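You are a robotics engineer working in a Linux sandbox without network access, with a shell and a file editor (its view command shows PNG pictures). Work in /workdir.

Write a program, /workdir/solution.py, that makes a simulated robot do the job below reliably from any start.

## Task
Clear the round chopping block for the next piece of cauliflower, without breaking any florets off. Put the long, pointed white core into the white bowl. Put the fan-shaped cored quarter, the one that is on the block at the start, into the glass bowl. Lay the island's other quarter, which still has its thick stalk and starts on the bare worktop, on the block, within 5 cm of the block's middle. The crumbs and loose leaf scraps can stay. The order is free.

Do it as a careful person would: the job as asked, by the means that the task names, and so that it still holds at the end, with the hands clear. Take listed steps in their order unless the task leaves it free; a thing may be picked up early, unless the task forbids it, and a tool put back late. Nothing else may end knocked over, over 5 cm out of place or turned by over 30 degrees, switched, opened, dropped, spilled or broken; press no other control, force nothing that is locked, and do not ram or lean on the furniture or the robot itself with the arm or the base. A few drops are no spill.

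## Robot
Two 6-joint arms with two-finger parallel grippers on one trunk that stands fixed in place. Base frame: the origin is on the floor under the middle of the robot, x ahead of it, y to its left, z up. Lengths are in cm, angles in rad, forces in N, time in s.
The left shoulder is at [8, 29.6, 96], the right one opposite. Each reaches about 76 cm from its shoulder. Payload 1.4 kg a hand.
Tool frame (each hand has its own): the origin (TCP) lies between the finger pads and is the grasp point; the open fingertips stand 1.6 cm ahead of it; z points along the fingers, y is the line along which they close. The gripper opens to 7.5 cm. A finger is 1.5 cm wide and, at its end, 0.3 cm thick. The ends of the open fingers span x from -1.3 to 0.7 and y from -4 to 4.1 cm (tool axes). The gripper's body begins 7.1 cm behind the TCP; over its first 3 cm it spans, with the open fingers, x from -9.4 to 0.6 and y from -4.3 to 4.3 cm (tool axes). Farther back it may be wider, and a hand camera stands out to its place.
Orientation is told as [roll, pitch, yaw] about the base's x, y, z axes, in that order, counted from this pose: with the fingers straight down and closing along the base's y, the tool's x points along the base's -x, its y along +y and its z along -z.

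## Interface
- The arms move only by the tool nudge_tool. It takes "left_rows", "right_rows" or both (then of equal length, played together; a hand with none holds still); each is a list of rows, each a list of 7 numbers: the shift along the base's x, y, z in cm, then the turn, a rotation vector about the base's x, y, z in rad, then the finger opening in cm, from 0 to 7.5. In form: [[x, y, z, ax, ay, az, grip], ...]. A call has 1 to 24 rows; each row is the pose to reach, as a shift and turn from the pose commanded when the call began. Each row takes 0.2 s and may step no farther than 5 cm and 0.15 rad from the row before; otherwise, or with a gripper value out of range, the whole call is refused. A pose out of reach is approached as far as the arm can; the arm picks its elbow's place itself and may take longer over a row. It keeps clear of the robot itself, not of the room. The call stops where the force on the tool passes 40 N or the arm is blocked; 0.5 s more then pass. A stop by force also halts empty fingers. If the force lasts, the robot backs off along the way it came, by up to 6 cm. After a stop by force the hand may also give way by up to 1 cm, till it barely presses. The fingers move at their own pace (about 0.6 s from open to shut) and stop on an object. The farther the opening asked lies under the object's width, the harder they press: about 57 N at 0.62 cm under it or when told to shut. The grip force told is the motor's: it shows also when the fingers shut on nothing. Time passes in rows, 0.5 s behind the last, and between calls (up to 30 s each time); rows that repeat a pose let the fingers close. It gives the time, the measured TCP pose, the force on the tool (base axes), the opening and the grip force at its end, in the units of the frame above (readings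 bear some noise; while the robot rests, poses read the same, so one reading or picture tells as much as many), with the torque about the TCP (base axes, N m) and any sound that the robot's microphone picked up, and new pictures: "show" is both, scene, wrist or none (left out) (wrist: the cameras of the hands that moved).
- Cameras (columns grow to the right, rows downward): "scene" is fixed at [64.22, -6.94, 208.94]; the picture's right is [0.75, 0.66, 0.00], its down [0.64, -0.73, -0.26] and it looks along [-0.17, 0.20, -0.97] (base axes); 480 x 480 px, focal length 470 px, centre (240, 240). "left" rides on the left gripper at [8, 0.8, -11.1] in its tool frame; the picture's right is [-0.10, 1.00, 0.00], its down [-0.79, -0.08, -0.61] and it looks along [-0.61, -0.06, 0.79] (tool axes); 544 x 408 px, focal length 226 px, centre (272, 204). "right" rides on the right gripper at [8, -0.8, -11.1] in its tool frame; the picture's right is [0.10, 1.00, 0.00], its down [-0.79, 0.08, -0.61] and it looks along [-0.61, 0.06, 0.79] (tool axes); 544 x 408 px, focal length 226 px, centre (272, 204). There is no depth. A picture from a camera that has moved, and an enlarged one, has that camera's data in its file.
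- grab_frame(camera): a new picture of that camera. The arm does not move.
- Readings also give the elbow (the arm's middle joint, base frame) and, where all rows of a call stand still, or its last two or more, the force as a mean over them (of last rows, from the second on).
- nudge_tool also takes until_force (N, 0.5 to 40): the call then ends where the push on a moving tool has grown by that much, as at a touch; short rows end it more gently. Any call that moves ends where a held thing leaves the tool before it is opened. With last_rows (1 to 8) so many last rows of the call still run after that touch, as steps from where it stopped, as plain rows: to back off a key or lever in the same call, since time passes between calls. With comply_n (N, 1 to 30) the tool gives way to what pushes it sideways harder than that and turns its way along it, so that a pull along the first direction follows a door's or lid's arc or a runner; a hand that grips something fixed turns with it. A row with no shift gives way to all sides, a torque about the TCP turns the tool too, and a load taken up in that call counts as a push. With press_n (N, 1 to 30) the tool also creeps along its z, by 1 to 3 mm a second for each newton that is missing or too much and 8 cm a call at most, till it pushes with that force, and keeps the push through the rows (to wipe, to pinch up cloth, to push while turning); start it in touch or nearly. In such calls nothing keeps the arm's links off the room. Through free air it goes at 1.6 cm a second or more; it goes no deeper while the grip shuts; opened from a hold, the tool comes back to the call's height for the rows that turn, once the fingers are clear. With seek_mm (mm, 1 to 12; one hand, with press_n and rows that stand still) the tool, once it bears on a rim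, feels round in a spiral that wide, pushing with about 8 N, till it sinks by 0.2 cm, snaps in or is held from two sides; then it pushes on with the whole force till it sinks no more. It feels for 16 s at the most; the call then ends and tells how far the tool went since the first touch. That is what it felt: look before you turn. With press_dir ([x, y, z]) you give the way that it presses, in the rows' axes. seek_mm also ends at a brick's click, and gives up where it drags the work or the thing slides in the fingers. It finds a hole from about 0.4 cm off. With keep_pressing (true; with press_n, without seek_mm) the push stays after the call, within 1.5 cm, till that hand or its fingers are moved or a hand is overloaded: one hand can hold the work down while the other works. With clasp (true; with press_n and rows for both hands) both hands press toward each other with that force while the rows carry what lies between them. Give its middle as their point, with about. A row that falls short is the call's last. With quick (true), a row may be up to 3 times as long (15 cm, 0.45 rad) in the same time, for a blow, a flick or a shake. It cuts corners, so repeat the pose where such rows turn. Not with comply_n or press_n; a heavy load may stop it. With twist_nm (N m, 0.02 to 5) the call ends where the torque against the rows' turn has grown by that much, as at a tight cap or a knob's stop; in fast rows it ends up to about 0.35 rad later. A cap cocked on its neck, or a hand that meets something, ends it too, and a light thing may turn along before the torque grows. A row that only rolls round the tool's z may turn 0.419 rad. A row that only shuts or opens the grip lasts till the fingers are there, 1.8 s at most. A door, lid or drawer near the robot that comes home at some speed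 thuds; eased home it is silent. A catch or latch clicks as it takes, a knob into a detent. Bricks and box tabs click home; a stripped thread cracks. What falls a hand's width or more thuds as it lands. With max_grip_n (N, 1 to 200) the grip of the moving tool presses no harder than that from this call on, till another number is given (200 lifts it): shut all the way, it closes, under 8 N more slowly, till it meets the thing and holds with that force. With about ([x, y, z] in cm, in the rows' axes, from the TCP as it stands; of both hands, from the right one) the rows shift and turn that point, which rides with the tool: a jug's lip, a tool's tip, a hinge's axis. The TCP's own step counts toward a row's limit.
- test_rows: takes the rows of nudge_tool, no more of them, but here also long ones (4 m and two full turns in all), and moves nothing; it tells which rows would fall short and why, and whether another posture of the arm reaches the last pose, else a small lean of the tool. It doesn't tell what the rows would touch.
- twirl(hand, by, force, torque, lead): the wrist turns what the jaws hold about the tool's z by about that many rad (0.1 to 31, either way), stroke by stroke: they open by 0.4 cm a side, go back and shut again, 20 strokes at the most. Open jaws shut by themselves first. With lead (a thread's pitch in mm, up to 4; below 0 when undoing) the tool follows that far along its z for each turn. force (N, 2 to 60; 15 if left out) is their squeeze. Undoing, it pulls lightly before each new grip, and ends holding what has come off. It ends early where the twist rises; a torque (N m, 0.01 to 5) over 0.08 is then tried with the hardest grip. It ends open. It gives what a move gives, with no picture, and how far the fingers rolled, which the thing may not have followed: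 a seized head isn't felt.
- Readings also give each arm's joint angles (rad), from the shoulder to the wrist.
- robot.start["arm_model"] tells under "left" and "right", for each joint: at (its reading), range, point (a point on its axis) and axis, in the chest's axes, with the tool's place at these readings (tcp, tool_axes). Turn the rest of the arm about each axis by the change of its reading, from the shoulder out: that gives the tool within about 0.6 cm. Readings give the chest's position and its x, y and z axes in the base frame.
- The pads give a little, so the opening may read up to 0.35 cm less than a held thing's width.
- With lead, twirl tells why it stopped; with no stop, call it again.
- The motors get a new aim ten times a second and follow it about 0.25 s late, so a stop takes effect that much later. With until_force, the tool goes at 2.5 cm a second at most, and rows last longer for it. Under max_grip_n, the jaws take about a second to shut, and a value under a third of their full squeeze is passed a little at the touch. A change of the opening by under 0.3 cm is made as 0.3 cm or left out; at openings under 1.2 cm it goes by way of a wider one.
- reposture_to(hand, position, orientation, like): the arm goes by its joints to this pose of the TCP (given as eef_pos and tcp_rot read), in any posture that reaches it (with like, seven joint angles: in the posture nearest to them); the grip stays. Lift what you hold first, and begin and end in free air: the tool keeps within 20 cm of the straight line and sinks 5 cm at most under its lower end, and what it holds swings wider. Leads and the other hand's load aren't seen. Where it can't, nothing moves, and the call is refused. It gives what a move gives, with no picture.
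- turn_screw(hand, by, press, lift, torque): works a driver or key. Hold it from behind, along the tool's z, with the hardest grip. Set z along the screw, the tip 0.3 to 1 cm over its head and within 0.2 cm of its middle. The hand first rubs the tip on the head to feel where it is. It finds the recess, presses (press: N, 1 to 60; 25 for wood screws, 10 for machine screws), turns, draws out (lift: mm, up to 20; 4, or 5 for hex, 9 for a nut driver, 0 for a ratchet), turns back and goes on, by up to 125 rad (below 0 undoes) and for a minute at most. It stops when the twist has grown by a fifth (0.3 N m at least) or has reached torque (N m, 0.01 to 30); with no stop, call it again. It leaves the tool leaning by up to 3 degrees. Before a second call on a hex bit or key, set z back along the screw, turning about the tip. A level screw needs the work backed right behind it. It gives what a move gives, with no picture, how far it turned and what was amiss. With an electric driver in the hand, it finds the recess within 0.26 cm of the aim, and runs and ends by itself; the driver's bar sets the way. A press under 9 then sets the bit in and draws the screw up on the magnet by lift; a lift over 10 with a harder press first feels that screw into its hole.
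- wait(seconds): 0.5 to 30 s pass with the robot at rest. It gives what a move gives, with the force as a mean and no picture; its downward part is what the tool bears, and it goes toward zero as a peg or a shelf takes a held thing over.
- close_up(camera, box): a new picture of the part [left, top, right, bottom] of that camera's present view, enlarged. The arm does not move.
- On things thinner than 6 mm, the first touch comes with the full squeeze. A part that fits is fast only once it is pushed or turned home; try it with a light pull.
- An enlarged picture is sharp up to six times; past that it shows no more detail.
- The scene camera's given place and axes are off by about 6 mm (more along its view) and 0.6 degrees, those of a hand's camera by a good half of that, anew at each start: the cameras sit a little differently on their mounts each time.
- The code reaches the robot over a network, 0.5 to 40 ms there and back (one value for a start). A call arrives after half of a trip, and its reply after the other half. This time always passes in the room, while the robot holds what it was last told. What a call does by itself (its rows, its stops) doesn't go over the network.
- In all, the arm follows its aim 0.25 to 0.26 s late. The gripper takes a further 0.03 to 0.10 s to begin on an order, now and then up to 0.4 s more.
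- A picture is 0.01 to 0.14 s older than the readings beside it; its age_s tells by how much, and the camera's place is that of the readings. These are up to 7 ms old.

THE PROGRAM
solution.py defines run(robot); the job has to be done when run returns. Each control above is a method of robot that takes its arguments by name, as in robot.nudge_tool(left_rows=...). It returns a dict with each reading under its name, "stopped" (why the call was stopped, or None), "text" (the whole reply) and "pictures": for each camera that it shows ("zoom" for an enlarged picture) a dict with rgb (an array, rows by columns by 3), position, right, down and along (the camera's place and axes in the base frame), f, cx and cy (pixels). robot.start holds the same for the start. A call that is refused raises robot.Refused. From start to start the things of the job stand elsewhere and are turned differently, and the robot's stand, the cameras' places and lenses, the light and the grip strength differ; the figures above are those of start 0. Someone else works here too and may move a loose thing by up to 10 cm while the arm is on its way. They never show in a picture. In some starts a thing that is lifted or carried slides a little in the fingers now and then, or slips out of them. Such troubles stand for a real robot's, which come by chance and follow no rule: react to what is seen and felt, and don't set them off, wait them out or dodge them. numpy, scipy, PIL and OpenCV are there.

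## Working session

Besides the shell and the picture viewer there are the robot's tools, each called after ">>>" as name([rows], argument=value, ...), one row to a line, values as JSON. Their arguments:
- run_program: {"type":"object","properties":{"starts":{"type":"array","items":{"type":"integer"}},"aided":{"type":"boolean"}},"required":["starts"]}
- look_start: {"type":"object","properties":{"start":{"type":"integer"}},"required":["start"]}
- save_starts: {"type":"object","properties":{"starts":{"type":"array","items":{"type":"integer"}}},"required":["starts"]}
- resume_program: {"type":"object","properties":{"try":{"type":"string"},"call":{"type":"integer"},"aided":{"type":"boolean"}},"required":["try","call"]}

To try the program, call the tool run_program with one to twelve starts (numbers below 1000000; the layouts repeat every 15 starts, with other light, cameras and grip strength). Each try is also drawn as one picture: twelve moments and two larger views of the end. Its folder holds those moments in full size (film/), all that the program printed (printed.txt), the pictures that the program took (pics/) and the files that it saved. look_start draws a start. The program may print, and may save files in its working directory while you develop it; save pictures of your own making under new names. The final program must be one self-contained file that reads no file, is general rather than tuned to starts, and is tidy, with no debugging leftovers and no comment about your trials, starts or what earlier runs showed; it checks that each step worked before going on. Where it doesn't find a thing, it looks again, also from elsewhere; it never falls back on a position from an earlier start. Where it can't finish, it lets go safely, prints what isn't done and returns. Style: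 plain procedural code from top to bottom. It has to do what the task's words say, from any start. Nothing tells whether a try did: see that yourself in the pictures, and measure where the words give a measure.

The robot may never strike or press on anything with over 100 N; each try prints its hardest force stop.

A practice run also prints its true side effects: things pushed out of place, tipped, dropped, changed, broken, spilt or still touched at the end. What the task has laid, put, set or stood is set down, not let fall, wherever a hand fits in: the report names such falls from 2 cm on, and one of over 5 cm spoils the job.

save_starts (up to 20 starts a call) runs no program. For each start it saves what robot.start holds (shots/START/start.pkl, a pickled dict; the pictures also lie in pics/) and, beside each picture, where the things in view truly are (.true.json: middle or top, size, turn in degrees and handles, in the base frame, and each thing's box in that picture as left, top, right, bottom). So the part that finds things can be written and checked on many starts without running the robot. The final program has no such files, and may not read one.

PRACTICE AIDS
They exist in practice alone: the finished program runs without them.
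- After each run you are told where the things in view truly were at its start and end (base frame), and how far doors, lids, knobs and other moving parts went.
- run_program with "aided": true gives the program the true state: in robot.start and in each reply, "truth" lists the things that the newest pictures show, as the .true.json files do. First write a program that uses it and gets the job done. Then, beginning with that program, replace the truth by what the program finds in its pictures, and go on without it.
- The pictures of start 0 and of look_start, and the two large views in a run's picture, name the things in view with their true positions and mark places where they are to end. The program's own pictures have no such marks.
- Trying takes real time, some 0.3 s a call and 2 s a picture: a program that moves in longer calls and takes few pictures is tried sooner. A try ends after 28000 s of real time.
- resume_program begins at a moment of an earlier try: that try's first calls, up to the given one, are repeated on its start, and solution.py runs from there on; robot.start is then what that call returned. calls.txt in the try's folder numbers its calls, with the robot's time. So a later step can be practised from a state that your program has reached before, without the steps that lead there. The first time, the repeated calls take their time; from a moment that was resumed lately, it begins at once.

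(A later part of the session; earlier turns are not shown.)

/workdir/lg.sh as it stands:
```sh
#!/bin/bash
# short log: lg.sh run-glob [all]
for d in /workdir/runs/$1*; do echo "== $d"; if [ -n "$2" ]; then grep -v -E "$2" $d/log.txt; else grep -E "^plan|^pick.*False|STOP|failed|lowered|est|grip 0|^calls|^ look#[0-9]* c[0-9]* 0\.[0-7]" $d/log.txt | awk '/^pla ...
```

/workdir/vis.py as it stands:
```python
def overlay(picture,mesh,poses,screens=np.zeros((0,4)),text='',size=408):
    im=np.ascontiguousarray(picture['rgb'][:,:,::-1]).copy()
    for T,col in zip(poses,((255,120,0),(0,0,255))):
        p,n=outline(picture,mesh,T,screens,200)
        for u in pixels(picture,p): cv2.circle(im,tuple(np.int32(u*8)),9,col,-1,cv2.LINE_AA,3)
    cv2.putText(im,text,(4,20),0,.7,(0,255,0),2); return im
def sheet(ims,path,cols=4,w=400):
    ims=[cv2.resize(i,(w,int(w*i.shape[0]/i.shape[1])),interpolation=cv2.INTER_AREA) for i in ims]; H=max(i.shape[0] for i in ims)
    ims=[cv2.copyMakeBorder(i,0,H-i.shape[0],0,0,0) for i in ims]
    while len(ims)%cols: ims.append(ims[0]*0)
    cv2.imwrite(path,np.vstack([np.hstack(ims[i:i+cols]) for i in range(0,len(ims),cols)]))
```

```bash
cd /workdir && cat p5_job.py
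```

```text
# ---------------------------------------------------------------- moving

def friction(hand, joints):
    """How far each joint trails its command when it moves; the shoulder does so more under a long arm."""
    shoulder, _, wrist = forward(hand, joints)[1]
    return np.radians([0.18, 0.07 + 0.0145 * np.linalg.norm((wrist - shoulder)[:2]), 0.43, 0.38, 0.38, 0.25])


def send(job, hand, tools, **options):
    """Moves the hand through these tool poses, as they would read. Tells whether nothing stopped it."""
    start = read_pose(job, hand)
    for first in range(0, len(tools), 24):
        part = tools[first:first + 24]
        rows = [step + [job.opening[hand]] for step in step_between(start, part).tolist()]
        try:
            job.reading = job.robot.nudge_tool(**{hand + "_rows": rows}, **options)
        except job.robot.Refused:
            return False
        if job.reading["stopped"]:
            job.lag[hand], job.strain[hand] = np.zeros(3), np.zeros(6)
            return False
        start = part[-1]
    joints = read_joints(job, hand)
    limit = friction(hand, joints)
    job.lag[hand] += (start - read_pose(job, hand))[:3, 3]
    job.strain[hand] = np.clip(job.strain[hand] + inverse(hand, start) - joints, -limit, limit)
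    return True


def follow(job, hand, corners, stride):
    """Moves by the joints from where the arm is through these corners, the stride in cm a row."""
    path, start = [], read_joints(job, hand)
    for corner in corners:
        tools = forward(hand, np.linspace(start, corner, 21))[0]
        steps = step_between(tools[:-1], tools[1:])
        length = 20 * max(np.linalg.norm(steps[:, :3], axis=1).max(), 28 * np.linalg.norm(steps[:, 3:], axis=1).max())
        path += list(np.linspace(start, corner, int(length / stride) + 2)[1:])
        start = corner
    return send(job, hand, forward(hand, np.array(path))[0])


def error_to(job, hand, joints):
    """How far the hand is from where it is at these joints, a degree counting as 0.15 cm."""
    step = step_between(read_pose(job, hand), forward(hand, joints)[0])
    return np.linalg.norm(step * [1, 1, 1, 8.6, 8.6, 8.6])


def settle(job, hand, joints, stride=1.0, tolerance=0.25, tries=3, give=4.0):
    """Goes to these joints, each first wound up against its friction, and makes up for what the
    soft arm falls short, but not by more than the give: then something is in the way."""
    joints = np.r_[joints[:3], np.clip(joints, LOWEST, HIGHEST)[3:]]
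    for _ in range(tries):
        start = read_joints(job, hand)
        way = unit((forward(hand, joints)[0] - read_pose(job, hand))[:3, 3])
        if error_to(job, hand, joints) < tolerance or job.lag[hand] @ way > give:
            break
        lead = np.sign(joints - start) * friction(hand, start) - job.strain[hand]
        lead *= np.minimum(np.abs(joints - start) / 0.003, 1)
        if not follow(job, hand, [start + lead, joints + lead], stride):
            return False
    return True


def travel(job, hand, joints, carried=None):
    """Goes to these joints over whatever is in the way. Tells whether the hand got there."""
    corners = plan_path(job, hand, joints, carried)
    stride = 2.0 if carried else 3.5
    job.lag[hand] = np.zeros(3)
    if not (settle(job, hand, corners[1], stride, 1.0, 2) and follow(job, hand, corners[2:], stride)):
        return False
    return settle(job, hand, joints, 1.0, 0.5, 2) and error_to(job, hand, joints) < 3


def touch_down(job, hand, depth):
    """Lowers the hand until it no longer follows, by the depth at most. Returns how far it then lags."""
    lag, lowest = 0, read_pose(job, hand)[2, 3] - depth
    for _ in range(12):
        here = read_pose(job, hand)
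        if lag > 2.2 or here[2, 3] < lowest or not send(job, hand, pose(np.outer([1, 2, 3], [0, 0, -0.25])) @ here):
            break
        lag = max(lag + 0.75 + read_pose(job, hand)[2, 3] - here[2, 3], 0)
    return lag


def set_opening(job, hand, opening, **options):
    job.opening[hand] = opening
    return send(job, hand, np.array([read_pose(job, hand)] * 3), **options)


def parked(hand):
    """Joints with the hand up and aside, out of the scene camera's view of the island."""
    return np.array([0.7 * SIDES[hand], -0.65, 1.75, 1.1, 0, 0])


def park(job, hand):
    for _ in range(3):
        if error_to(job, hand, parked(hand)) > 3:
            travel(job, hand, parked(hand))


def unfold(job, hand):
    """Takes the hand from its first pose straight up, before anything about the island is known."""
    tool = pose((-3, 0, 0)) @ true_pose(job, hand)
    rises = np.linspace(0, max(114 - tool[2, 3], 0), 5)[1:]
    follow(job, hand, [raised(job, hand, tool, rise) for rise in rises] + [parked(hand)], 3.5)


# ---------------------------------------------------------------- picking up and setting down

def viewpoint(job, hand, tool):
    """Joints for a first look along the way to a grasp, well clear of everything."""
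    for distance, rise in product((11, 8), range(0, 12, 2)):
        joints = raised(job, hand, backed(tool, distance), rise)
        if arm_clearance(job, hand, joints, OPEN) > 1.8:
            break
    return joints


def aim(job, plan):
    """Looks at the piece from close by, and again at the vessels, which may have been moved meanwhile.
    Returns the plan that then suits, or None if the piece isn't there."""
    hand, name = plan.hand, plan.name
    set_piece(job, name, job.pieces[name], job.doubts[name])
    job.opening[hand] = OPEN
    for _ in range(3):
        if not (travel(job, hand, viewpoint(job, hand, job.pieces[name] @ plan.grasp)) and look(job, hand, name)):
            return None
        find_vessels(job, overview(job, "scene"), 12)
        before, plan = plan, plan_transfer(job, name, plan.goal, [hand], plan.grasp, plan.cost + 3)
        if plan is None or grasp_distance(before.grasp, plan.grasp) < 2:
            return plan
    return None


def reach_in(job, plan):
    """Brings the open fingers around the piece stop by stop, and goes back a stop where they nudge it.
    At the low core they feel the last of their way down to its support. Tells whether they got there."""
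    hand, name = plan.hand, plan.name
    lay, above = job.pieces[name], pose((0, 0, 0.9 * (name == "core")))
    job.opening[hand], job.lag[hand] = OPENINGS[name], np.zeros(3)
    stops, stop, tries = (6, 3.5, 1.7, 0), 0, 0
    for _ in range(16):
        before = job.pieces[name]
        tool = above @ backed(before @ plan.grasp, stops[stop])
        if not (settle(job, hand, joints_for(job, hand, tool), 0.6, 0.15, give=2) and look(job, hand, name)):
            return False
        moved = grasp_distance(lay, job.pieces[name])
        if moved > 3 or moved > 0.6 and np.isinf(pick_costs(job, hand, name, job.pieces[name], plan.grasp[None])[0]):
            return False
        tool = above @ backed(job.pieces[name] @ plan.grasp, stops[stop])
        miss = np.abs(np.linalg.inv(tool) @ true_pose(job, hand))[:3, 3]
        near = (miss < ([0.5, 0.2, 0.5] if stop else 1)).all()
        if stop > 1 and not near and grasp_distance(before, job.pieces[name]) > 0.6:
            stop, tries = stop - 1, 0
        elif not near and tries < 2:
            tries += 1
        elif stop + 1 < len(stops):
            stop, tries = stop + 1, 0
        else:
            return (miss < 0.8).all() and (name != "core" or touch_down(job, hand, 1.5) > 1)
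    return False


def is_holding(job, hand):
    if job.reading["stopped"]:
        set_opening(job, hand, 0)
    return job.reading[hand + "_width"] > 0.6


def pick(job, plan):
    """Grips the piece and lifts it a little. Tells whether it is in the hand."""
    hand, name = plan.hand, plan.name
    if not reach_in(job, plan):
        return False
    job.last_seen[name] = job.pieces[name]
    job.in_hand = np.linalg.inv(true_pose(job, hand)) @ job.pieces[name]
    set_opening(job, hand, 0, max_grip_n=GRIP_FORCE)
    if name == "core":
        job.in_hand = np.linalg.inv(plan.grasp)
    if not plan.width - 2 < job.reading[hand + "_width"] < OPENINGS[name] - 0.05:
        return False
    job.handled.add(name)
    settle(job, hand, raised(job, hand, true_pose(job, hand), 3), 0.6, 0.5)
    return is_holding(job, hand)


def look_at_held(job, hand, name):
    """Sees how a quarter sits in the fingers. The slim core's outline tells too little about that."""
    if name != "core":
        look(job, hand, name, held=True)


def hover(job, plan, goal):
    """Carries the piece to just above the goal. Returns the tool pose to let go in, or None."""
    hand, name = plan.hand, plan.name
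    release, _ = plan_release(job, hand, name, job.in_hand, goal, 4)
    bottom = apply(release @ job.in_hand, job.meshes[name][0])[:, 2].min()
    rise = max(BOWL_HEIGHTS[-1] + 1.5 - bottom, 3) if goal in BOWLS else 3
    return release if travel(job, hand, raised(job, hand, release, rise), name) else None


def lower(job, plan, release):
    """Lowers the piece until the hand no longer follows, and eases off what the arm presses."""
    hand = plan.hand
    planned = forward(hand, joints_for(job, hand, release))[0]
    settle(job, hand, inverse(hand, pose((0, 0, 2)) @ planned), 1.0, 0.4)
    ease = touch_down(job, hand, read_pose(job, hand)[2, 3] - planned[2, 3] + 2.5) - SAGS[plan.name]
    if ease > 0:
        send(job, hand, pose(np.outer([1, 2, 3], [0, 0, ease / 3])) @ read_pose(job, hand))


def place(job, plan):
    """Carries the piece to its goal and lowers it there; failing that, to where it was picked up."""
    hand, name = plan.hand, plan.name
    job.places["origin"] = job.pieces.pop(name)[:2, 3]
    look_at_held(job, hand, name)
    stepped_back = False
    for goal in [plan.goal] * 5 + ["origin"] * 2:
        target, before = job.places[goal], job.in_hand
        release = hover(job, plan, goal)
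        if not is_holding(job, hand):
            break
        look_at_held(job, hand, name)
        seen = find_vessels(job, overview(job, "scene"), 12)
        if goal in BOWLS and goal not in seen and not stepped_back:
            stepped_back = True
            hover(job, plan, "origin")
            find_vessels(job, overview(job, "scene"), 12)
        elif release is not None and np.array_equal(job.places[goal], target) and grasp_distance(before, job.in_hand) < 1:
            lower(job, plan, release)
            break
    job.pieces[name] = job.last_seen[name] = true_pose(job, hand) @ job.in_hand


def let_go(job, plan):
    """Opens the fingers and draws them away."""
    hand, name = plan.hand, plan.name
    tool = true_pose(job, hand)
    set_opening(job, hand, OPENINGS[name])
    for distance in (3, 6):
        settle(job, hand, raised(job, hand, withdrawn(name, tool, distance), 0), 0.6, 0.7, 2)


def push(job, plan):
    """Pushes with shut fingers, a step at a time, until the piece is seen to have turned enough."""
    hand, name = plan.hand, plan.name
    set_piece(job, name, job.pieces[name], job.doubts[name])
    job.opening[hand] = 0
    if travel(job, hand, viewpoint(job, hand, job.pieces[name] @ plan.grasp)) and look(job, hand, name):
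        lay = job.pieces[name]
        line = [joints_for(job, hand, pose(way * plan.way) @ lay @ plan.grasp) for way in [-3, *range(PUSH_LENGTH + 1)]]
        for joints in line:
            if not (settle(job, hand, joints, 0.6, 0.4, 2, give=2) and look(job, hand, name)):
                break
            if step_between(lay, job.pieces[name])[5] / plan.turn > 1:
                break
        job.last_seen[name] = job.pieces[name]
        settle(job, hand, line[0], 0.6, 0.7, 2)


def transfer(job, first):
    """Carries out a plan to pick a piece up and set it down. A grasp that fails is noted."""
    plan = aim(job, first)
    if plan and pick(job, plan):
        place(job, plan)
    else:
        job.failed[first.name].append((plan or first).grasp)
    if plan:
        let_go(job, plan)


# ---------------------------------------------------------------- the job

def start_job(robot):
    job = SimpleNamespace(robot=robot, reading=robot.start, places={}, pieces={}, last_seen={}, doubts={},
                          handled=set(), stowed=set(), in_hand=None, edge=-np.inf, clutter=None, swings={"origin": 0},
                          state=np.zeros(27))
    job.covariance = np.diag(np.square(np.r_[JOINT_SPREAD, JOINT_SPREAD, [0.25] * 6, 1, 1, 0.3, [0] * 6]))
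    job.meshes = {name: piece_mesh(name) for name in GOALS}
    job.failed = {name: [] for name in GOALS}
    job.tables = {name: distance_table(BOWL_RADII, BOWL_HEIGHTS, 7) for name in BOWLS}
    job.tables["block"] = distance_table([0, BLOCK_RADIUS], [BLOCK_TOP, BLOCK_TOP], BLOCK_RADIUS)
    job.opening = {hand: OPEN for hand in SIDES}
    job.lag = {hand: np.zeros(3) for hand in SIDES}
    job.strain = {hand: np.zeros(6) for hand in SIDES}
    job.last_joints = {hand: read_joints(job, hand) for hand in SIDES}
    job.mounts = {hand: np.linalg.inv(read_pose(job, hand)) @ camera_pose(robot.start["pictures"][hand]) for hand in SIDES}
    return job


def survey(job):
    """Finds the vessels and the pieces with the scene camera, and what it misses with the hands' cameras."""
    job.pieces, job.stowed, seen = {}, set(), set()
    for camera, yaw in (("scene", 0), ("scene", 0), ("left", -0.4), ("right", 0.4), ("left", 0.1), ("right", -0.1)):
        if camera in SIDES:
            travel(job, camera, np.array([yaw, -0.25, 1.35, 1.45, 0, 0]))
        picture = overview(job, camera)
        job.edge = find_edge(picture) if job.edge < 0 else job.edge
        seen |= find_vessels(job, picture) if len(seen) < len(VESSELS) else seen
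        if len(seen) == len(VESSELS):
            spots, job.clutter = pale_spots(job, picture), clutter(job, picture)
            for name, goal in GOALS.items():
                if camera == "scene" and name in job.handled and goal in BOWLS and is_filled(job, picture, goal, spots):
                    job.stowed.add(name)
                    job.pieces[name] = pose(np.r_[job.places[goal], WORKTOP + 5.5])
                elif name not in job.pieces:
                    find_piece(job, picture, name, spots)
        if camera in SIDES:
            park(job, camera)
        if len(job.pieces) == len(GOALS):
            break


def from_middle(job, name):
    return np.linalg.norm(job.pieces[name][:2, 3] - job.places["block"]) if name in job.pieces else np.inf


def is_done(job, name):
    return name in job.stowed if GOALS[name] in BOWLS else from_middle(job, name) < 3


def next_plan(job):
    """A plan for the first piece that is not at its goal and can be brought there, or None."""
    for name in job.pieces:
        crowded = GOALS[name] == "block" and any(from_middle(job, other) < BLOCK_RADIUS for other in GOALS if other != name)
        if is_done(job, name) or crowded:
            continue
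        plan = plan_transfer(job, name, GOALS[name], list(SIDES))
        if plan is None:
            plan = plan_relay(job, name, 30) or plan_push(job, name, 30)
        elif plan.cost > 5:
            plan = plan_relay(job, name, plan.cost) or plan_push(job, name, plan.cost - plan.release_cost) or plan
        if plan:
            return plan
    return None


def run(robot):
    job = start_job(robot)
    for hand in SIDES:
        calibrate_camera(job, hand, robot.start["pictures"][hand])
        unfold(job, hand)
    survey(job)
    for _ in range(14):
        plan = next_plan(job)
        if plan is None:
            break
        if plan.goal:
            transfer(job, plan)
        else:
            push(job, plan)
        park(job, plan.hand)
        survey(job)
    for name, goal in GOALS.items():
        if not is_done(job, name):
            print(f"Not done: the {name} was not seen {'in' if goal in BOWLS else 'on the middle of'} the {goal}.")
```

```bash
cd /workdir && cat dbg.py expD.py; cat grasps.txt; sed -n 1,200p p1_shapes.py | grep -v -E '^ +-?[0-9]+[ ,]' | head -50
```

```text
# DEBUG
import pickle
exec(open('/workdir/vis.py').read())
np.set_printoptions(suppress=True, linewidth=200)
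D = SimpleNamespace(ims=[], log=[], views=[], job=None, truth=[], calls=0)
TN = {'cored quarter': 'cored cauliflower quarter', 'core': 'cauliflower core', 'stalk quarter': 'cauliflower quarter'}
def say(*a): D.log.append(' '.join(str(x) for x in a)); open('log.txt', 'a').write(D.log[-1] + '\n')
def wrap(name, after):
    old = globals()[name]
    def new(*a, **k):
        r = old(*a, **k); after(r, *a, **k); return r
    globals()[name] = new
def truth(job, name):
    for t in D.truth:
        if t['name'] == TN.get(name, name) and 'centre' in t: return f"T{t['centre']} y{t['yaw']:.0f} t{t['tilt']}"
    return ''
def ncall(): return D.calls
D.last = None; D.nfit = 0
def a_fit(r, picture, image, mesh, expected, prior, screens):
    if D.last is None or D.last[0] is not picture: D.last = None; D.nfit = 0
    D.nfit += 1
    if D.last is None or r[2] > D.last[3][2] + 0.06: D.last = (picture, mesh, expected, r, screens, prior)
wrap('fit', a_fit)
def a_update(r, job, picture, image, mesh, *a):
    p, m, e, (T, cov, share), sc, prior = D.last
    D.ims.append(overlay(p, m, [e, T], sc, f'{len(D.ims)} {share:.2f}')); D.share = share; D.step = step_between(e, T)
    D.views.append(dict(picture=p, n=len(m[0]), expected=e, placed=T, share=share, screens=sc, prior=prior, truth=D.truth, state=job.state.copy(), q={h: read_joints(job, h) for h in SIDES}))
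    if len(m[0]) < 20: say(' fingers', f'{share:.2f}', job.state[12:18].round(2))
wrap('update', a_update)
def a_look(r, job, hand, name, held=False):
    rel = job.in_hand if held else np.linalg.inv(true_pose(job, hand)) @ job.pieces[name]
    miss = (np.linalg.inv(D.plan.grasp) @ np.linalg.inv(rel)) if D.plan else np.eye(4)
    say(f' look#{len(D.ims)-1} c{D.calls} {D.share:.2f}/{D.nfit} step', D.step[:3].round(1), f'{np.degrees(np.linalg.norm(D.step[3:])):.0f}d miss', miss[:3, 3].round(2), np.degrees(step_between(np.eye(4), miss)[3:]).round(), 'dq', np.degrees(job.state[JOINTS[hand]]).round(1), f"w{job.reading[hand+'_width']}", 'lag', job.lag[hand].round(1), truth(job, name))
wrap('look', a_look)
def a_plan(p, job, name, *a, **k):
    if k: return
    if p is None: return say('plan None', name)
    D.plan = p; G = job.pieces[name] @ p.grasp; P = p.release @ np.linalg.inv(p.grasp)
    say(f"plan {name} {p.hand} {p.cost:.1f}/{p.release_cost:.1f} g{(p.grasp[:3,3]*10).round().astype(int)} z{G[:3,2].round(2)} y{G[:3,1].round(2)} rel z {P[2,3]:.1f} tilt {np.degrees(np.arccos(np.clip(P[2,2],-1,1))):.0f}")
wrap('plan_transfer', a_plan)
wrap('plan_relay', lambda p, job, name, lim: say('plan relay', p and (p.hand, round(p.cost, 1), job.places['relay'].round(1), job.swings['relay'])))
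wrap('plan_push', lambda p, job, name, lim: (p and setattr(D, 'plan', p), say('plan push', p and (p.hand, round(p.cost, 1), round(p.turn, 1), p.way.round(2), (job.pieces[name] @ p.grasp)[:3].T.round(2).tolist()))))
def a_send(r, job, hand, tools, **k):
    if not r: say(f' STOP c{D.calls}', job.reading['stopped'], job.reading[hand + '_contact_force'])
wrap('send', a_send)
wrap('set_opening', lambda r, job, hand, o, **k: say(f" grip {o} c{D.calls} w{job.reading[hand+'_width']} F{job.reading[hand+'_grip_force']} dz {true_pose(job, hand)[2, 3] - D.z if o else 0:.1f}"))
wrap('travel', lambda r, job, hand, q, *a: None if r else say(f' travel failed c{D.calls} err {error_to(job, hand, q):.1f}', read_joints(job, hand).round(2), q.round(2)))
def a_match(r, job, picture, name, spot, turns, ts):
    D.ims.append(overlay(picture, job.meshes[name], [np.linalg.inv(camera_pose(picture)) @ r[0]], text=f'{len(D.ims)} {name[:5]} {r[2]:.2f}'))
    say(f' match#{len(D.ims)-1} {name} {len(turns)} {r[2]:.2f}', r[0][:3, 3].round(1), f'tilt {np.degrees(np.arccos(np.clip(r[0][2,2],-1,1))):.0f}', truth(job, name))
wrap('match_piece', a_match)
D.circ = []
wrap('find_circle', lambda r, p, name, *a: D.circ.append(f'{name[:5]} {r[0].round(1)} {r[1]:.1f}'))
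def a_ves(r, job, p, *a): say(f' vessels c{D.calls}', p['camera'], *D.circ); D.circ.clear()
wrap('find_vessels', a_ves)
wrap('survey', lambda r, job: say(f'survey c{D.calls}', list(job.pieces), job.stowed))
def a_lower(r, job, plan, release):
    P = true_pose(job, plan.hand); say(f' lowered c{D.calls} off', (P - release)[:3, 3].round(1), 'com', (P @ job.in_hand)[:3, 3].round(1), 'F', job.reading[plan.hand + '_contact_force']); probe(job, plan); D.z = P[2, 3]
wrap('lower', a_lower)
HUB = {'cored quarter': [-1.1, 0.8, 2.5], 'core': [-0.3, 1.7, 1.3], 'stalk quarter': [-0.1, -0.2, 3.6]}
def probe(job, plan):
    if not D.aided: return
    job.robot.grab_frame(camera=plan.hand)
    e = apply(true_pose(job, plan.hand) @ job.in_hand, np.array([HUB[plan.name]]))[0] - np.r_[job.places['block'] - D.block, 0]
    say('  est', e.round(1), truth(job, plan.name))
wrap('touch_down', lambda r, job, hand, d: say(f' touched c{D.calls} lag {r:.1f} over plan', (true_pose(job, hand) - job.pieces[D.plan.name] @ D.plan.grasp)[:3, 3].round(2), 'F', job.reading[hand + '_contact_force']) if D.plan.name in job.pieces else None)
wrap('let_go', lambda r, job, plan: None)
wrap('pick', lambda r, job, *a: say(f'pick c{D.calls}', bool(r)))
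wrap('place', lambda r, job, plan, *a: say(f'placed c{D.calls}', job.pieces.get(plan.name, np.eye(4))[:3, 3].round(1)))
class Counter:
    def __init__(s, r): s.r = r; s.start = r.start; s.Refused = r.Refused
    def __getattr__(s, k):
        f = getattr(s.r, k)
        def g(*a, **kw):
            D.calls += 1; r = f(*a, **kw)
            if r.get('pictures'): D.truth = r.get('truth', [])
            return r
        return g
_run = run
def run(robot):
    D.calls = 0; D.plan = None; D.z = 0; D.aided = 'truth' in robot.start
    if robot.start['time'] > 1:
        robot.start['pictures'] = {h: robot.grab_frame(camera=h)['pictures'][h] for h in SIDES}; robot.start['truth'] = robot.grab_frame(camera='scene').get('truth', [])
        wrap('start_job', lambda job, r: job.handled.update(GOALS))
    if D.aided: D.block = np.array([t['top'][:2] for t in robot.start['truth'] if t['name'] == 'chopping block'][0])
    try: _run(Counter(robot))
    finally:
        say('calls', D.calls)
        for i in range(0, len(D.ims), 20): sheet(D.ims[i:i + 20], f'fits{i // 20}.png', 5, 320)
        pickle.dump(D.views, open('views.pkl', 'wb'))


# EXPERIMENT
EX = SimpleNamespace(done=set(), mode=None, rng=None, slip=None)
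def once(*key):
    if key in EX.done: return False
    EX.done.add(key); return True
def shift(lo, hi): return EX.rng.uniform(lo, hi) * unit(EX.rng.normal(size=2))
_start_job = start_job
def start_job(robot):
    g = [t for t in robot.start['truth'] if t['name'] == 'glass bowl'][0]['centre'][:2]
    L = pickle.load(open('/workdir/tmp/layouts.pkl', 'rb')); k = min(L, key=lambda k: np.linalg.norm(L[k][1] - g))
    EX.mode = 'move' if k in (1, 2, 5, 0) else 'slip'; EX.rng = np.random.default_rng(int(1000 * robot.start['left_eef_pos'][0])); say('MODE', k, EX.mode)
    return _start_job(robot)
_aim = aim
def aim(job, plan):
    if EX.mode == 'move' and once('aim', plan.name):
        d = shift(2, 9); say('EVENT belief', plan.name, d.round(1)); job.pieces[plan.name] = job.last_seen[plan.name] = pose(np.r_[d, 0]) @ job.pieces[plan.name]
    elif EX.mode == 'move' and once('reach', plan.name):
        p = _aim(job, plan); d = shift(2, 5)
        if p: say('EVENT late belief', plan.name, d.round(1)); job.pieces[plan.name] = pose(np.r_[d, 0]) @ job.pieces[plan.name]
        return p
    return _aim(job, plan)
_place = place
def place(job, plan):
    if EX.mode == 'move' and plan.goal in BOWLS and once('bowl', plan.goal):
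        d = shift(3, 10); say('EVENT belief', plan.goal, d.round(1)); job.places[plan.goal] = job.places[plan.goal] + d
    if EX.mode == 'slip' and once('slip', plan.name): EX.slip = EX.rng.uniform(0, 1)
    return _place(job, plan)
_send = send
def send(job, hand, tools, **k):
    if EX.slip is not None and np.linalg.norm((tools[-1] - tools[0])[:2, 3]) > 12:
        n = max(1, int(EX.slip * len(tools))); EX.slip = None; _send(job, hand, tools[:n])
        say('EVENT slip', true_pose(job, hand)[:3, 3].round(1), n, len(tools)); set_opening(job, hand, 7.5); set_opening(job, hand, 0); job.reading['stopped'] = 'left'
        return False
    return _send(job, hand, tools, **k)
# Pinches that hold a quarter, in its frame: grasp point (mm), closing line, direction of the fingers,
# how far the hand may turn either way about the closing line (degrees), width (mm) and cost.
GRASPS = {
    "cored quarter": [
        [-38, -8, 11, 35, 20, 91, 87, 29, -40, 40, 68, 0.0],
        [-40, 0, 11, 42, 18, 89, 87, 21, -45, 36, 70, 0.3],
        [-27, -25, 11, 38, 27, 89, 90, 13, -42, 44, 69, 0.3],
        [1, -39, 12, -1, 42, 91, 2, 91, -42, 48, 65, 0.5],
        [-13, -37, 14, 19, 47, 86, 69, 56, -46, 36, 66, 0.8],
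        [-43, 15, 13, 42, -8, 90, 83, -37, -42, 36, 68, 0.8],
        [-46, 4, 17, -54, -3, -84, 83, -15, -53, 44, 66, 0.8],
        [-42, 15, 15, -51, 13, -85, 69, -52, -50, 44, 68, 1.0],
        [-5, -46, 17, -9, -47, -88, -1, 88, -47, 28, 61, 1.2],
        [-40, -15, 15, -46, -16, -88, 71, 53, -46, 48, 68, 1.2]],
    "stalk quarter": [
        [3, -29, 21, 38, 62, 68, 83, 9, -55, 36, 67, 0.0],
        [2, -27, 20, 35, 62, 70, 84, 12, -52, 36, 69, 0.6]],
}
# The hand turns about this point in the tool frame, where the pads meet the piece.
PAD_POINTS = {"cored quarter": np.zeros(3), "stalk quarter": np.array([0.7, 0, -1.3])}
# The section of the core's thick end, without the stubs.
CORE_SECTION = np.array([[1.6, 0, -1.45], [-1.9, 0, -1.45], [-1.5, 0, 0.2], [-0.5, 0, 1.1], [0.8, 0, 1.5]])
# Points on the surface of each piece (x, y, z in mm from its centre of mass, lying cut side up).
SURFACES = {
    "cored quarter": """
    "core": """
    "stalk quarter": """
}

# Pinches that hold a quarter, in its frame: grasp point (mm), closing line, direction of the fingers,
# how far the hand may turn either way about the closing line (degrees), width (mm) and cost.
GRASPS = {
    "cored quarter": [
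        [-38, -8, 11, 35, 20, 91, 87, 29, -40, 40, 68, 0.0],
        [-40, 0, 11, 42, 18, 89, 87, 21, -45, 36, 70, 0.3],
        [-27, -25, 11, 38, 27, 89, 90, 13, -42, 44, 69, 0.3],
        [1, -39, 12, -1, 42, 91, 2, 91, -42, 48, 65, 0.5],
        [-13, -37, 14, 19, 47, 86, 69, 56, -46, 36, 66, 0.8],
        [-43, 15, 13, 42, -8, 90, 83, -37, -42, 36, 68, 0.8],
        [-46, 4, 17, -54, -3, -84, 83, -15, -53, 44, 66, 0.8],
        [-42, 15, 15, -51, 13, -85, 69, -52, -50, 44, 68, 1.0],
        [-5, -46, 17, -9, -47, -88, -1, 88, -47, 28, 61, 1.2],
        [-40, -15, 15, -46, -16, -88, 71, 53, -46, 48, 68, 1.2]],
    "stalk quarter": [
        [3, -29, 21, 38, 62, 68, 83, 9, -55, 36, 67, 0.0],
        [2, -27, 20, 35, 62, 70, 84, 12, -52, 36, 69, 0.6]],
}
# The hand turns about this point in the tool frame, where the pads meet the piece.
PAD_POINTS = {"cored quarter": np.zeros(3), "stalk quarter": np.array([0.7, 0, -1.3])}
# The section of the core's thick end, without the stubs.
CORE_SECTION = np.array([[1.6, 0, -1.45], [-1.9, 0, -1.45], [-1.5, 0, 0.2], [-0.5, 0, 1.1], [0.8, 0, 1.5]])
```

```bash
cd /workdir && ./lg.sh 035_start152 'vessels|match' | head -70
```

```text
== /workdir/runs/035_start152
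MODE 2 move
 fingers 0.72 [-0.24 0.26 0.34 0. 0. 0. ]
 fingers 0.62 [-0.24 0.26 0.34 0.33 -0.08 -0.15]
survey c6 ['cored quarter', 'stalk quarter', 'core'] set()
plan cored quarter left 3.4/2.2 g[-46 4 17] z[ 0.82 0.2 -0.53] y[-0.54 -0.03 -0.84] rel z 97.9 tilt 29
EVENT belief cored quarter [ 2.3 -0.6]
 look#5 c9 0.97/1 step [ 1.5 2.7 -1.7] 3d miss [ 1.28 -1.36 -7.93] [-0. 1. 3.] w7.5 lag [-0.2 -0.2 -0.5] T[55.4, 26.8, 105.4] y90 t0
plan cored quarter left 2.0/2.3 g[-46 4 17] z[ 0.85 -0. -0.53] y[-0.53 -0.03 -0.85] rel z 97.9 tilt 32
 look#6 c14 0.92/3 step [-0.5 1.2 -1.3] 12d miss [-1.42 -0.16 -4.21] [-5. 10. -3.] w7.5 lag [-0. 0.1 0.7] T[55.4, 26.8, 105.4] y90 t0
 look#7 c16 0.90/2 step [ 0.5 -0.5 0.7] 4d miss [-0.1 -0.04 -6.89] [2. 0. 4.] w7.5 lag [-0.1 0.1 0.6] T[55.4, 26.8, 105.4] y90 t0
 look#8 c20 0.85/3 step [ 0.1 -0.3 0.3] 6d miss [ 0.84 -0.22 -3.83] [ 0. -6. -1.] w7.5 lag [-0.1 0.2 0.4] T[55.4, 26.8, 105.4] y90 t0
 look#9 c23 0.94/1 step [-0. -0.1 0. ] 2d miss [ 0.2 0.14 -3.53] [ 0. -1. 0.] w7.5 lag [-0.2 0.1 0.5] T[55.4, 26.8, 105.4] y90 t0
 look#10 c26 0.96/1 step [ 0.1 -0.1 0. ] 1d miss [ 0.05 -0.16 -1.82] [ 0. -1. -0.] w7.5 lag [0.4 0.1 0.9] T[55.4, 26.8, 105.4] y90 t0
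 look#11 c30 0.92/1 step [0.1 0.1 0.1] 0d miss [ 0.2 -0.11 0.02] [-0. 0. -0.] w7.5 lag [0.1 0.1 0.1] T[55.4, 26.8, 105.4] y90 t0
 grip 0 c31 w6.5 F25.7 dz 0.0
pick c34 False
 grip 7.5 c35 w7.49 F0.2 dz 110.7
survey c43 ['cored quarter', 'stalk quarter', 'core'] set()
plan cored quarter left 3.4/2.3 g[-46 4 17] z[ 0.84 0.17 -0.52] y[-0.53 0. -0.85] rel z 97.9 tilt 29
 look#15 c46 0.68/3 step [-1.6 -0.6 0.1] 3d miss [ -0.87 1.15 -11.69] [-1. -1. 3.] w7.5 lag [ 0.5 -0.3 -0.5] T[54.2, 26.9, 105.2] y88 t3
plan cored quarter left 1.9/2.4 g[-46 4 17] z[ 0.85 -0.03 -0.53] y[-0.53 -0.01 -0.85] rel z 97.9 tilt 32
EVENT late belief cored quarter [ 2.2 -1.1]
 look#16 c50 0.68/3 step [ 1.2 1.4 -0. ] 2d miss [ 1.46 -1.17 -5.09] [-1. -1. -2.] w7.5 lag [0.2 0.2 1.1] T[54.2, 26.9, 105.2] y88 t3
 look#17 c54 0.79/3 step [-0.3 0.1 -0.6] 8d miss [ 0.27 0.8 -5.43] [ 3. -2. -6.] w7.5 lag [-0.3 0.2 0.3] T[54.2, 26.9, 105.2] y88 t3
 look#18 c57 0.86/3 step [ 0.2 0.4 -0.6] 11d miss [-1.5 0.02 -2.62] [ 3. 10. 4.] w7.5 lag [ 0. 0.3 -0. ] T[54.2, 26.9, 105.2] y88 t3
 look#19 c60 0.76/3 step [-0.5 0.2 -0.8] 3d miss [-0. 0.28 -2.82] [-2. -2. -1.] w7.5 lag [-0.1 0. 1.1] T[54.2, 26.9, 105.2] y88 t3
 look#20 c63 0.77/3 step [-0.1 -0.5 -0.4] 11d miss [ 0.94 0.17 -3.65] [ 1. -10. -3.] w7.5 lag [-0.2 0.3 0.5] T[54.2, 26.9, 105.2] y88 t3
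 look#21 c67 0.80/3 step [0.1 0.5 0. ] 5d miss [-0.07 -0.34 -1.45] [1. 4. 2.] w7.5 lag [-0.1 0.3 0.1] T[54.2, 26.9, 105.2] y88 t3
 look#22 c71 0.79/3 step [ 0. -0.2 -0.1] 0d miss [-0.12 0.06 -1.62] [ 0. -0. -0.] w7.5 lag [-0.1 0.1 0.9] T[54.2, 26.9, 105.2] y88 t3
 look#23 c73 0.79/3 step [0.4 0.2 0.7] 14d miss [-0.52 -0.29 -0.39] [ 0. 13. 5.] w7.5 lag [0.2 0.1 0.7] T[54.2, 26.9, 105.2] y88 t3
 look#24 c75 0.64/3 step [-0. 0. 0.] 1d miss [-0.05 0.14 -1.63] [0. 1. 1.] w7.5 lag [-0.3 0.1 0.4] T[54.2, 26.9, 105.2] y88 t3
 look#25 c78 0.68/3 step [ 0. -0.4 0.5] 8d miss [-0.77 -0.06 -0.52] [1. 7. 4.] w7.5 lag [0.3 0.1 0.5] T[54.3, 26.6, 105.2] y95 t3
 look#26 c81 0.76/3 step [-0. -0.1 0.2] 2d miss [-0.01 0.04 -1.85] [0. 1. 2.] w7.5 lag [-0.3 0.2 0.3] T[54.3, 26.6, 105.2] y96 t3
 look#27 c83 0.73/3 step [ 0.1 -0.2 0.2] 1d miss [-0.05 -0.07 -0.29] [-0. 0. 1.] w7.5 lag [0.3 0.4 0.6] T[54.1, 26.6, 105.1] y98 t5
 grip 0 c84 w0.0 F10.4 dz 0.0
pick c84 False
 grip 7.5 c85 w7.46 F0.0 dz 106.8
survey c93 ['cored quarter', 'stalk quarter', 'core'] set()
plan cored quarter left 3.5/2.4 g[-13 -37 14] z[ 0.61 0.66 -0.43] y[0.09 0.48 0.87] rel z 97.6 tilt 36
 look#31 c96 0.72/3 step [1.3 1.5 0. ] 3d miss [ 0.69 -0.53 -10.08] [ 2. 1. -3.] w7.47 lag [ 0.4 0.1 -0.5] T[54.6, 26.9, 105.2] y98 t4
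plan cored quarter left 2.0/2.4 g[-13 -37 14] z[ 0.61 0.67 -0.43] y[0.09 0.47 0.88] rel z 97.6 tilt 36
 look#32 c101 0.71/3 step [-0.2 0.2 0.1] 0d miss [ 0.12 0.32 -6. ] [-0. 0. -0.] w7.47 lag [-0.3 -0.1 0. ] T[54.6, 26.9, 105.2] y98 t4
 look#33 c105 0.75/3 step [-0.2 -0. 0.1] 0d miss [ 0.13 0.23 -3.7 ] [0. 0. 1.] w7.47 lag [-0.1 -0.2 -0.1] T[54.6, 26.9, 105.2] y98 t4
 look#34 c107 0.75/3 step [ 0. -0. 0.] 0d miss [ 0.01 -0. -3.52] [ 0. 0. -0.] w7.47 lag [-0.1 -0.1 -0.3] T[54.6, 26.9, 105.2] y98 t4
 look#35 c110 0.75/3 step [0. 0.1 0.1] 0d miss [ 0.08 0.06 -1.66] [-0. 0. 0.] w7.47 lag [-0.4 0.2 0.8] T[54.6, 26.9, 105.2] y98 t4
 look#36 c114 0.75/3 step [-0.2 0.1 0.1] 0d miss [0.36 0.13 0.05] [-0. 0. 1.] w7.47 lag [-0.2 -0.2 0.1] T[54.7, 26.9, 105.2] y98 t4
 grip 0 c115 w6.69 F24.9 dz 0.0
pick c117 True
EVENT belief glass bowl [2.2 6.3]
 look#37 c118 0.78/3 step [ 0.2 -0.3 0.3] 5d miss [ 0.33 0.31 -0.41] [5. 1. 1.] w6.5 lag [-0.5 0.2 1.6] T[54.8, 26.8, 108.3] y98 t5
placed c120 [ 48.8 2. 107.6]
 grip 7.5 c121 w7.49 F0.0 dz 111.2
survey c133 ['cored quarter', 'stalk quarter', 'core'] set()
plan None cored quarter
plan relay None
plan push None
plan None core
plan relay None
plan push ('left', np.float64(12.8), np.float64(0.3), array([0.83, 0.56, 0. ]), [[-0.62, 0.05, -0.79], [-0.35, 0.88, 0.33], [0.7, 0.48, -0.52], [60.96
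 look#50 c135 0.47/3 step [-1.8 3.2 1.7] 13d miss [ -0.14 -0.08 -11.07] [ 1. -0. -0.] w0.0 lag [-0.1 0.1 -0.2] T[56.2, 44.8, 102.0] y90 t0
survey c145 ['cored quarter', 'stalk quarter', 'core'] set()
plan cored quarter left 5.6/2.2 g[ 1 -39 12] z[ 0.68 -0.11 -0.72] y[0.31 0.94 0.15] rel z 97.1 tilt 47
plan relay None
plan push None
 look#62 c147 0.68/3 step [ 0.1 -2. -2.7] 5d miss [ -3.12 0.43 -10.25] [ 1. -1. -5.] w7.5 lag [-0.1 -0.3 -0.2] T[52.2, 39.1, 103.5] y-46 t110
plan cored quarter left 4.2/2.2 g[ 1 -39 12] z[ 0.71 -0.12 -0.7 ] y[0.37 0.91 0.22] rel z 97.1 tilt 47
 look#63 c152 0.57/3 step [ 0.6 -0.9 0.5] 7d miss [ 0.01 -0.09 -5.95] [ 0. -0. 0.] w7.5 lag [ 0.2 0.1 -0.1] T[52.2, 39.1, 103.5] y-46 t110
pick c152 False
 grip 7.5 c153 w7.5 F0.2 dz 110.9
```

```bash
cd /workdir && ls runs/035_start152 runs/035_start152/film; ls runs/035_start152/pics | head -60; sed -n 28,40p runs/035_start152/calls.txt | cut -c1-400
```

```text
runs/035_start152:
calls.txt
film
film.png
fits0.png
fits1.png
fits2.png
fits3.png
fits4.png
fits5.png
fits6.png
fits7.png
fits8.png
log.txt
pics
printed.txt
solution.py
views.pkl

runs/035_start152/film:
00_0s.png
01_37s.png
02_65s.png
03_104s.png
04_132s.png
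05_181s.png
06_213s.png
07_270s.png
08_309s.png
09_388s.png
10_416s.png
11_447s.png
000_left.json
000_left.png
000_right.json
000_right.png
000_scene.json
000_scene.png
004_scene.json
004_scene.png
005_zoom.json
005_zoom.png
006_zoom.json
006_zoom.png
007_zoom.json
007_zoom.png
011_left.json
011_left.png
012_scene.json
012_scene.png
017_left.json
017_left.png
019_left.json
019_left.png
024_left.json
024_left.png
027_left.json
027_left.png
031_left.json
031_left.png
035_left.json
035_left.png
049_scene.json
049_scene.png
050_zoom.json
050_zoom.png
051_zoom.json
051_zoom.png
052_zoom.json
052_zoom.png
056_left.json
056_left.png
057_scene.json
057_scene.png
061_left.json
061_left.png
065_left.json
065_left.png
069_left.json
069_left.png
072_left.json
072_left.png
076_left.json
076_left.png
080_left.json
080_left.png
085_left.json
085_left.png
087_left.json
087_left.png
090_left.json
090_left.png
28 46.4 s nudge_tool
29 47.3 s nudge_tool
30 47.3 s grab_frame
31 53.3 s nudge_tool
32 55.4 s nudge_tool
33 58.2 s nudge_tool
34 59.8 s nudge_tool
35 61.3 s nudge_tool
36 63.4 s nudge_tool
37 65.1 s nudge_tool
38 67.2 s nudge_tool
39 70.3 s nudge_tool
40 70.3 s grab_frame
```

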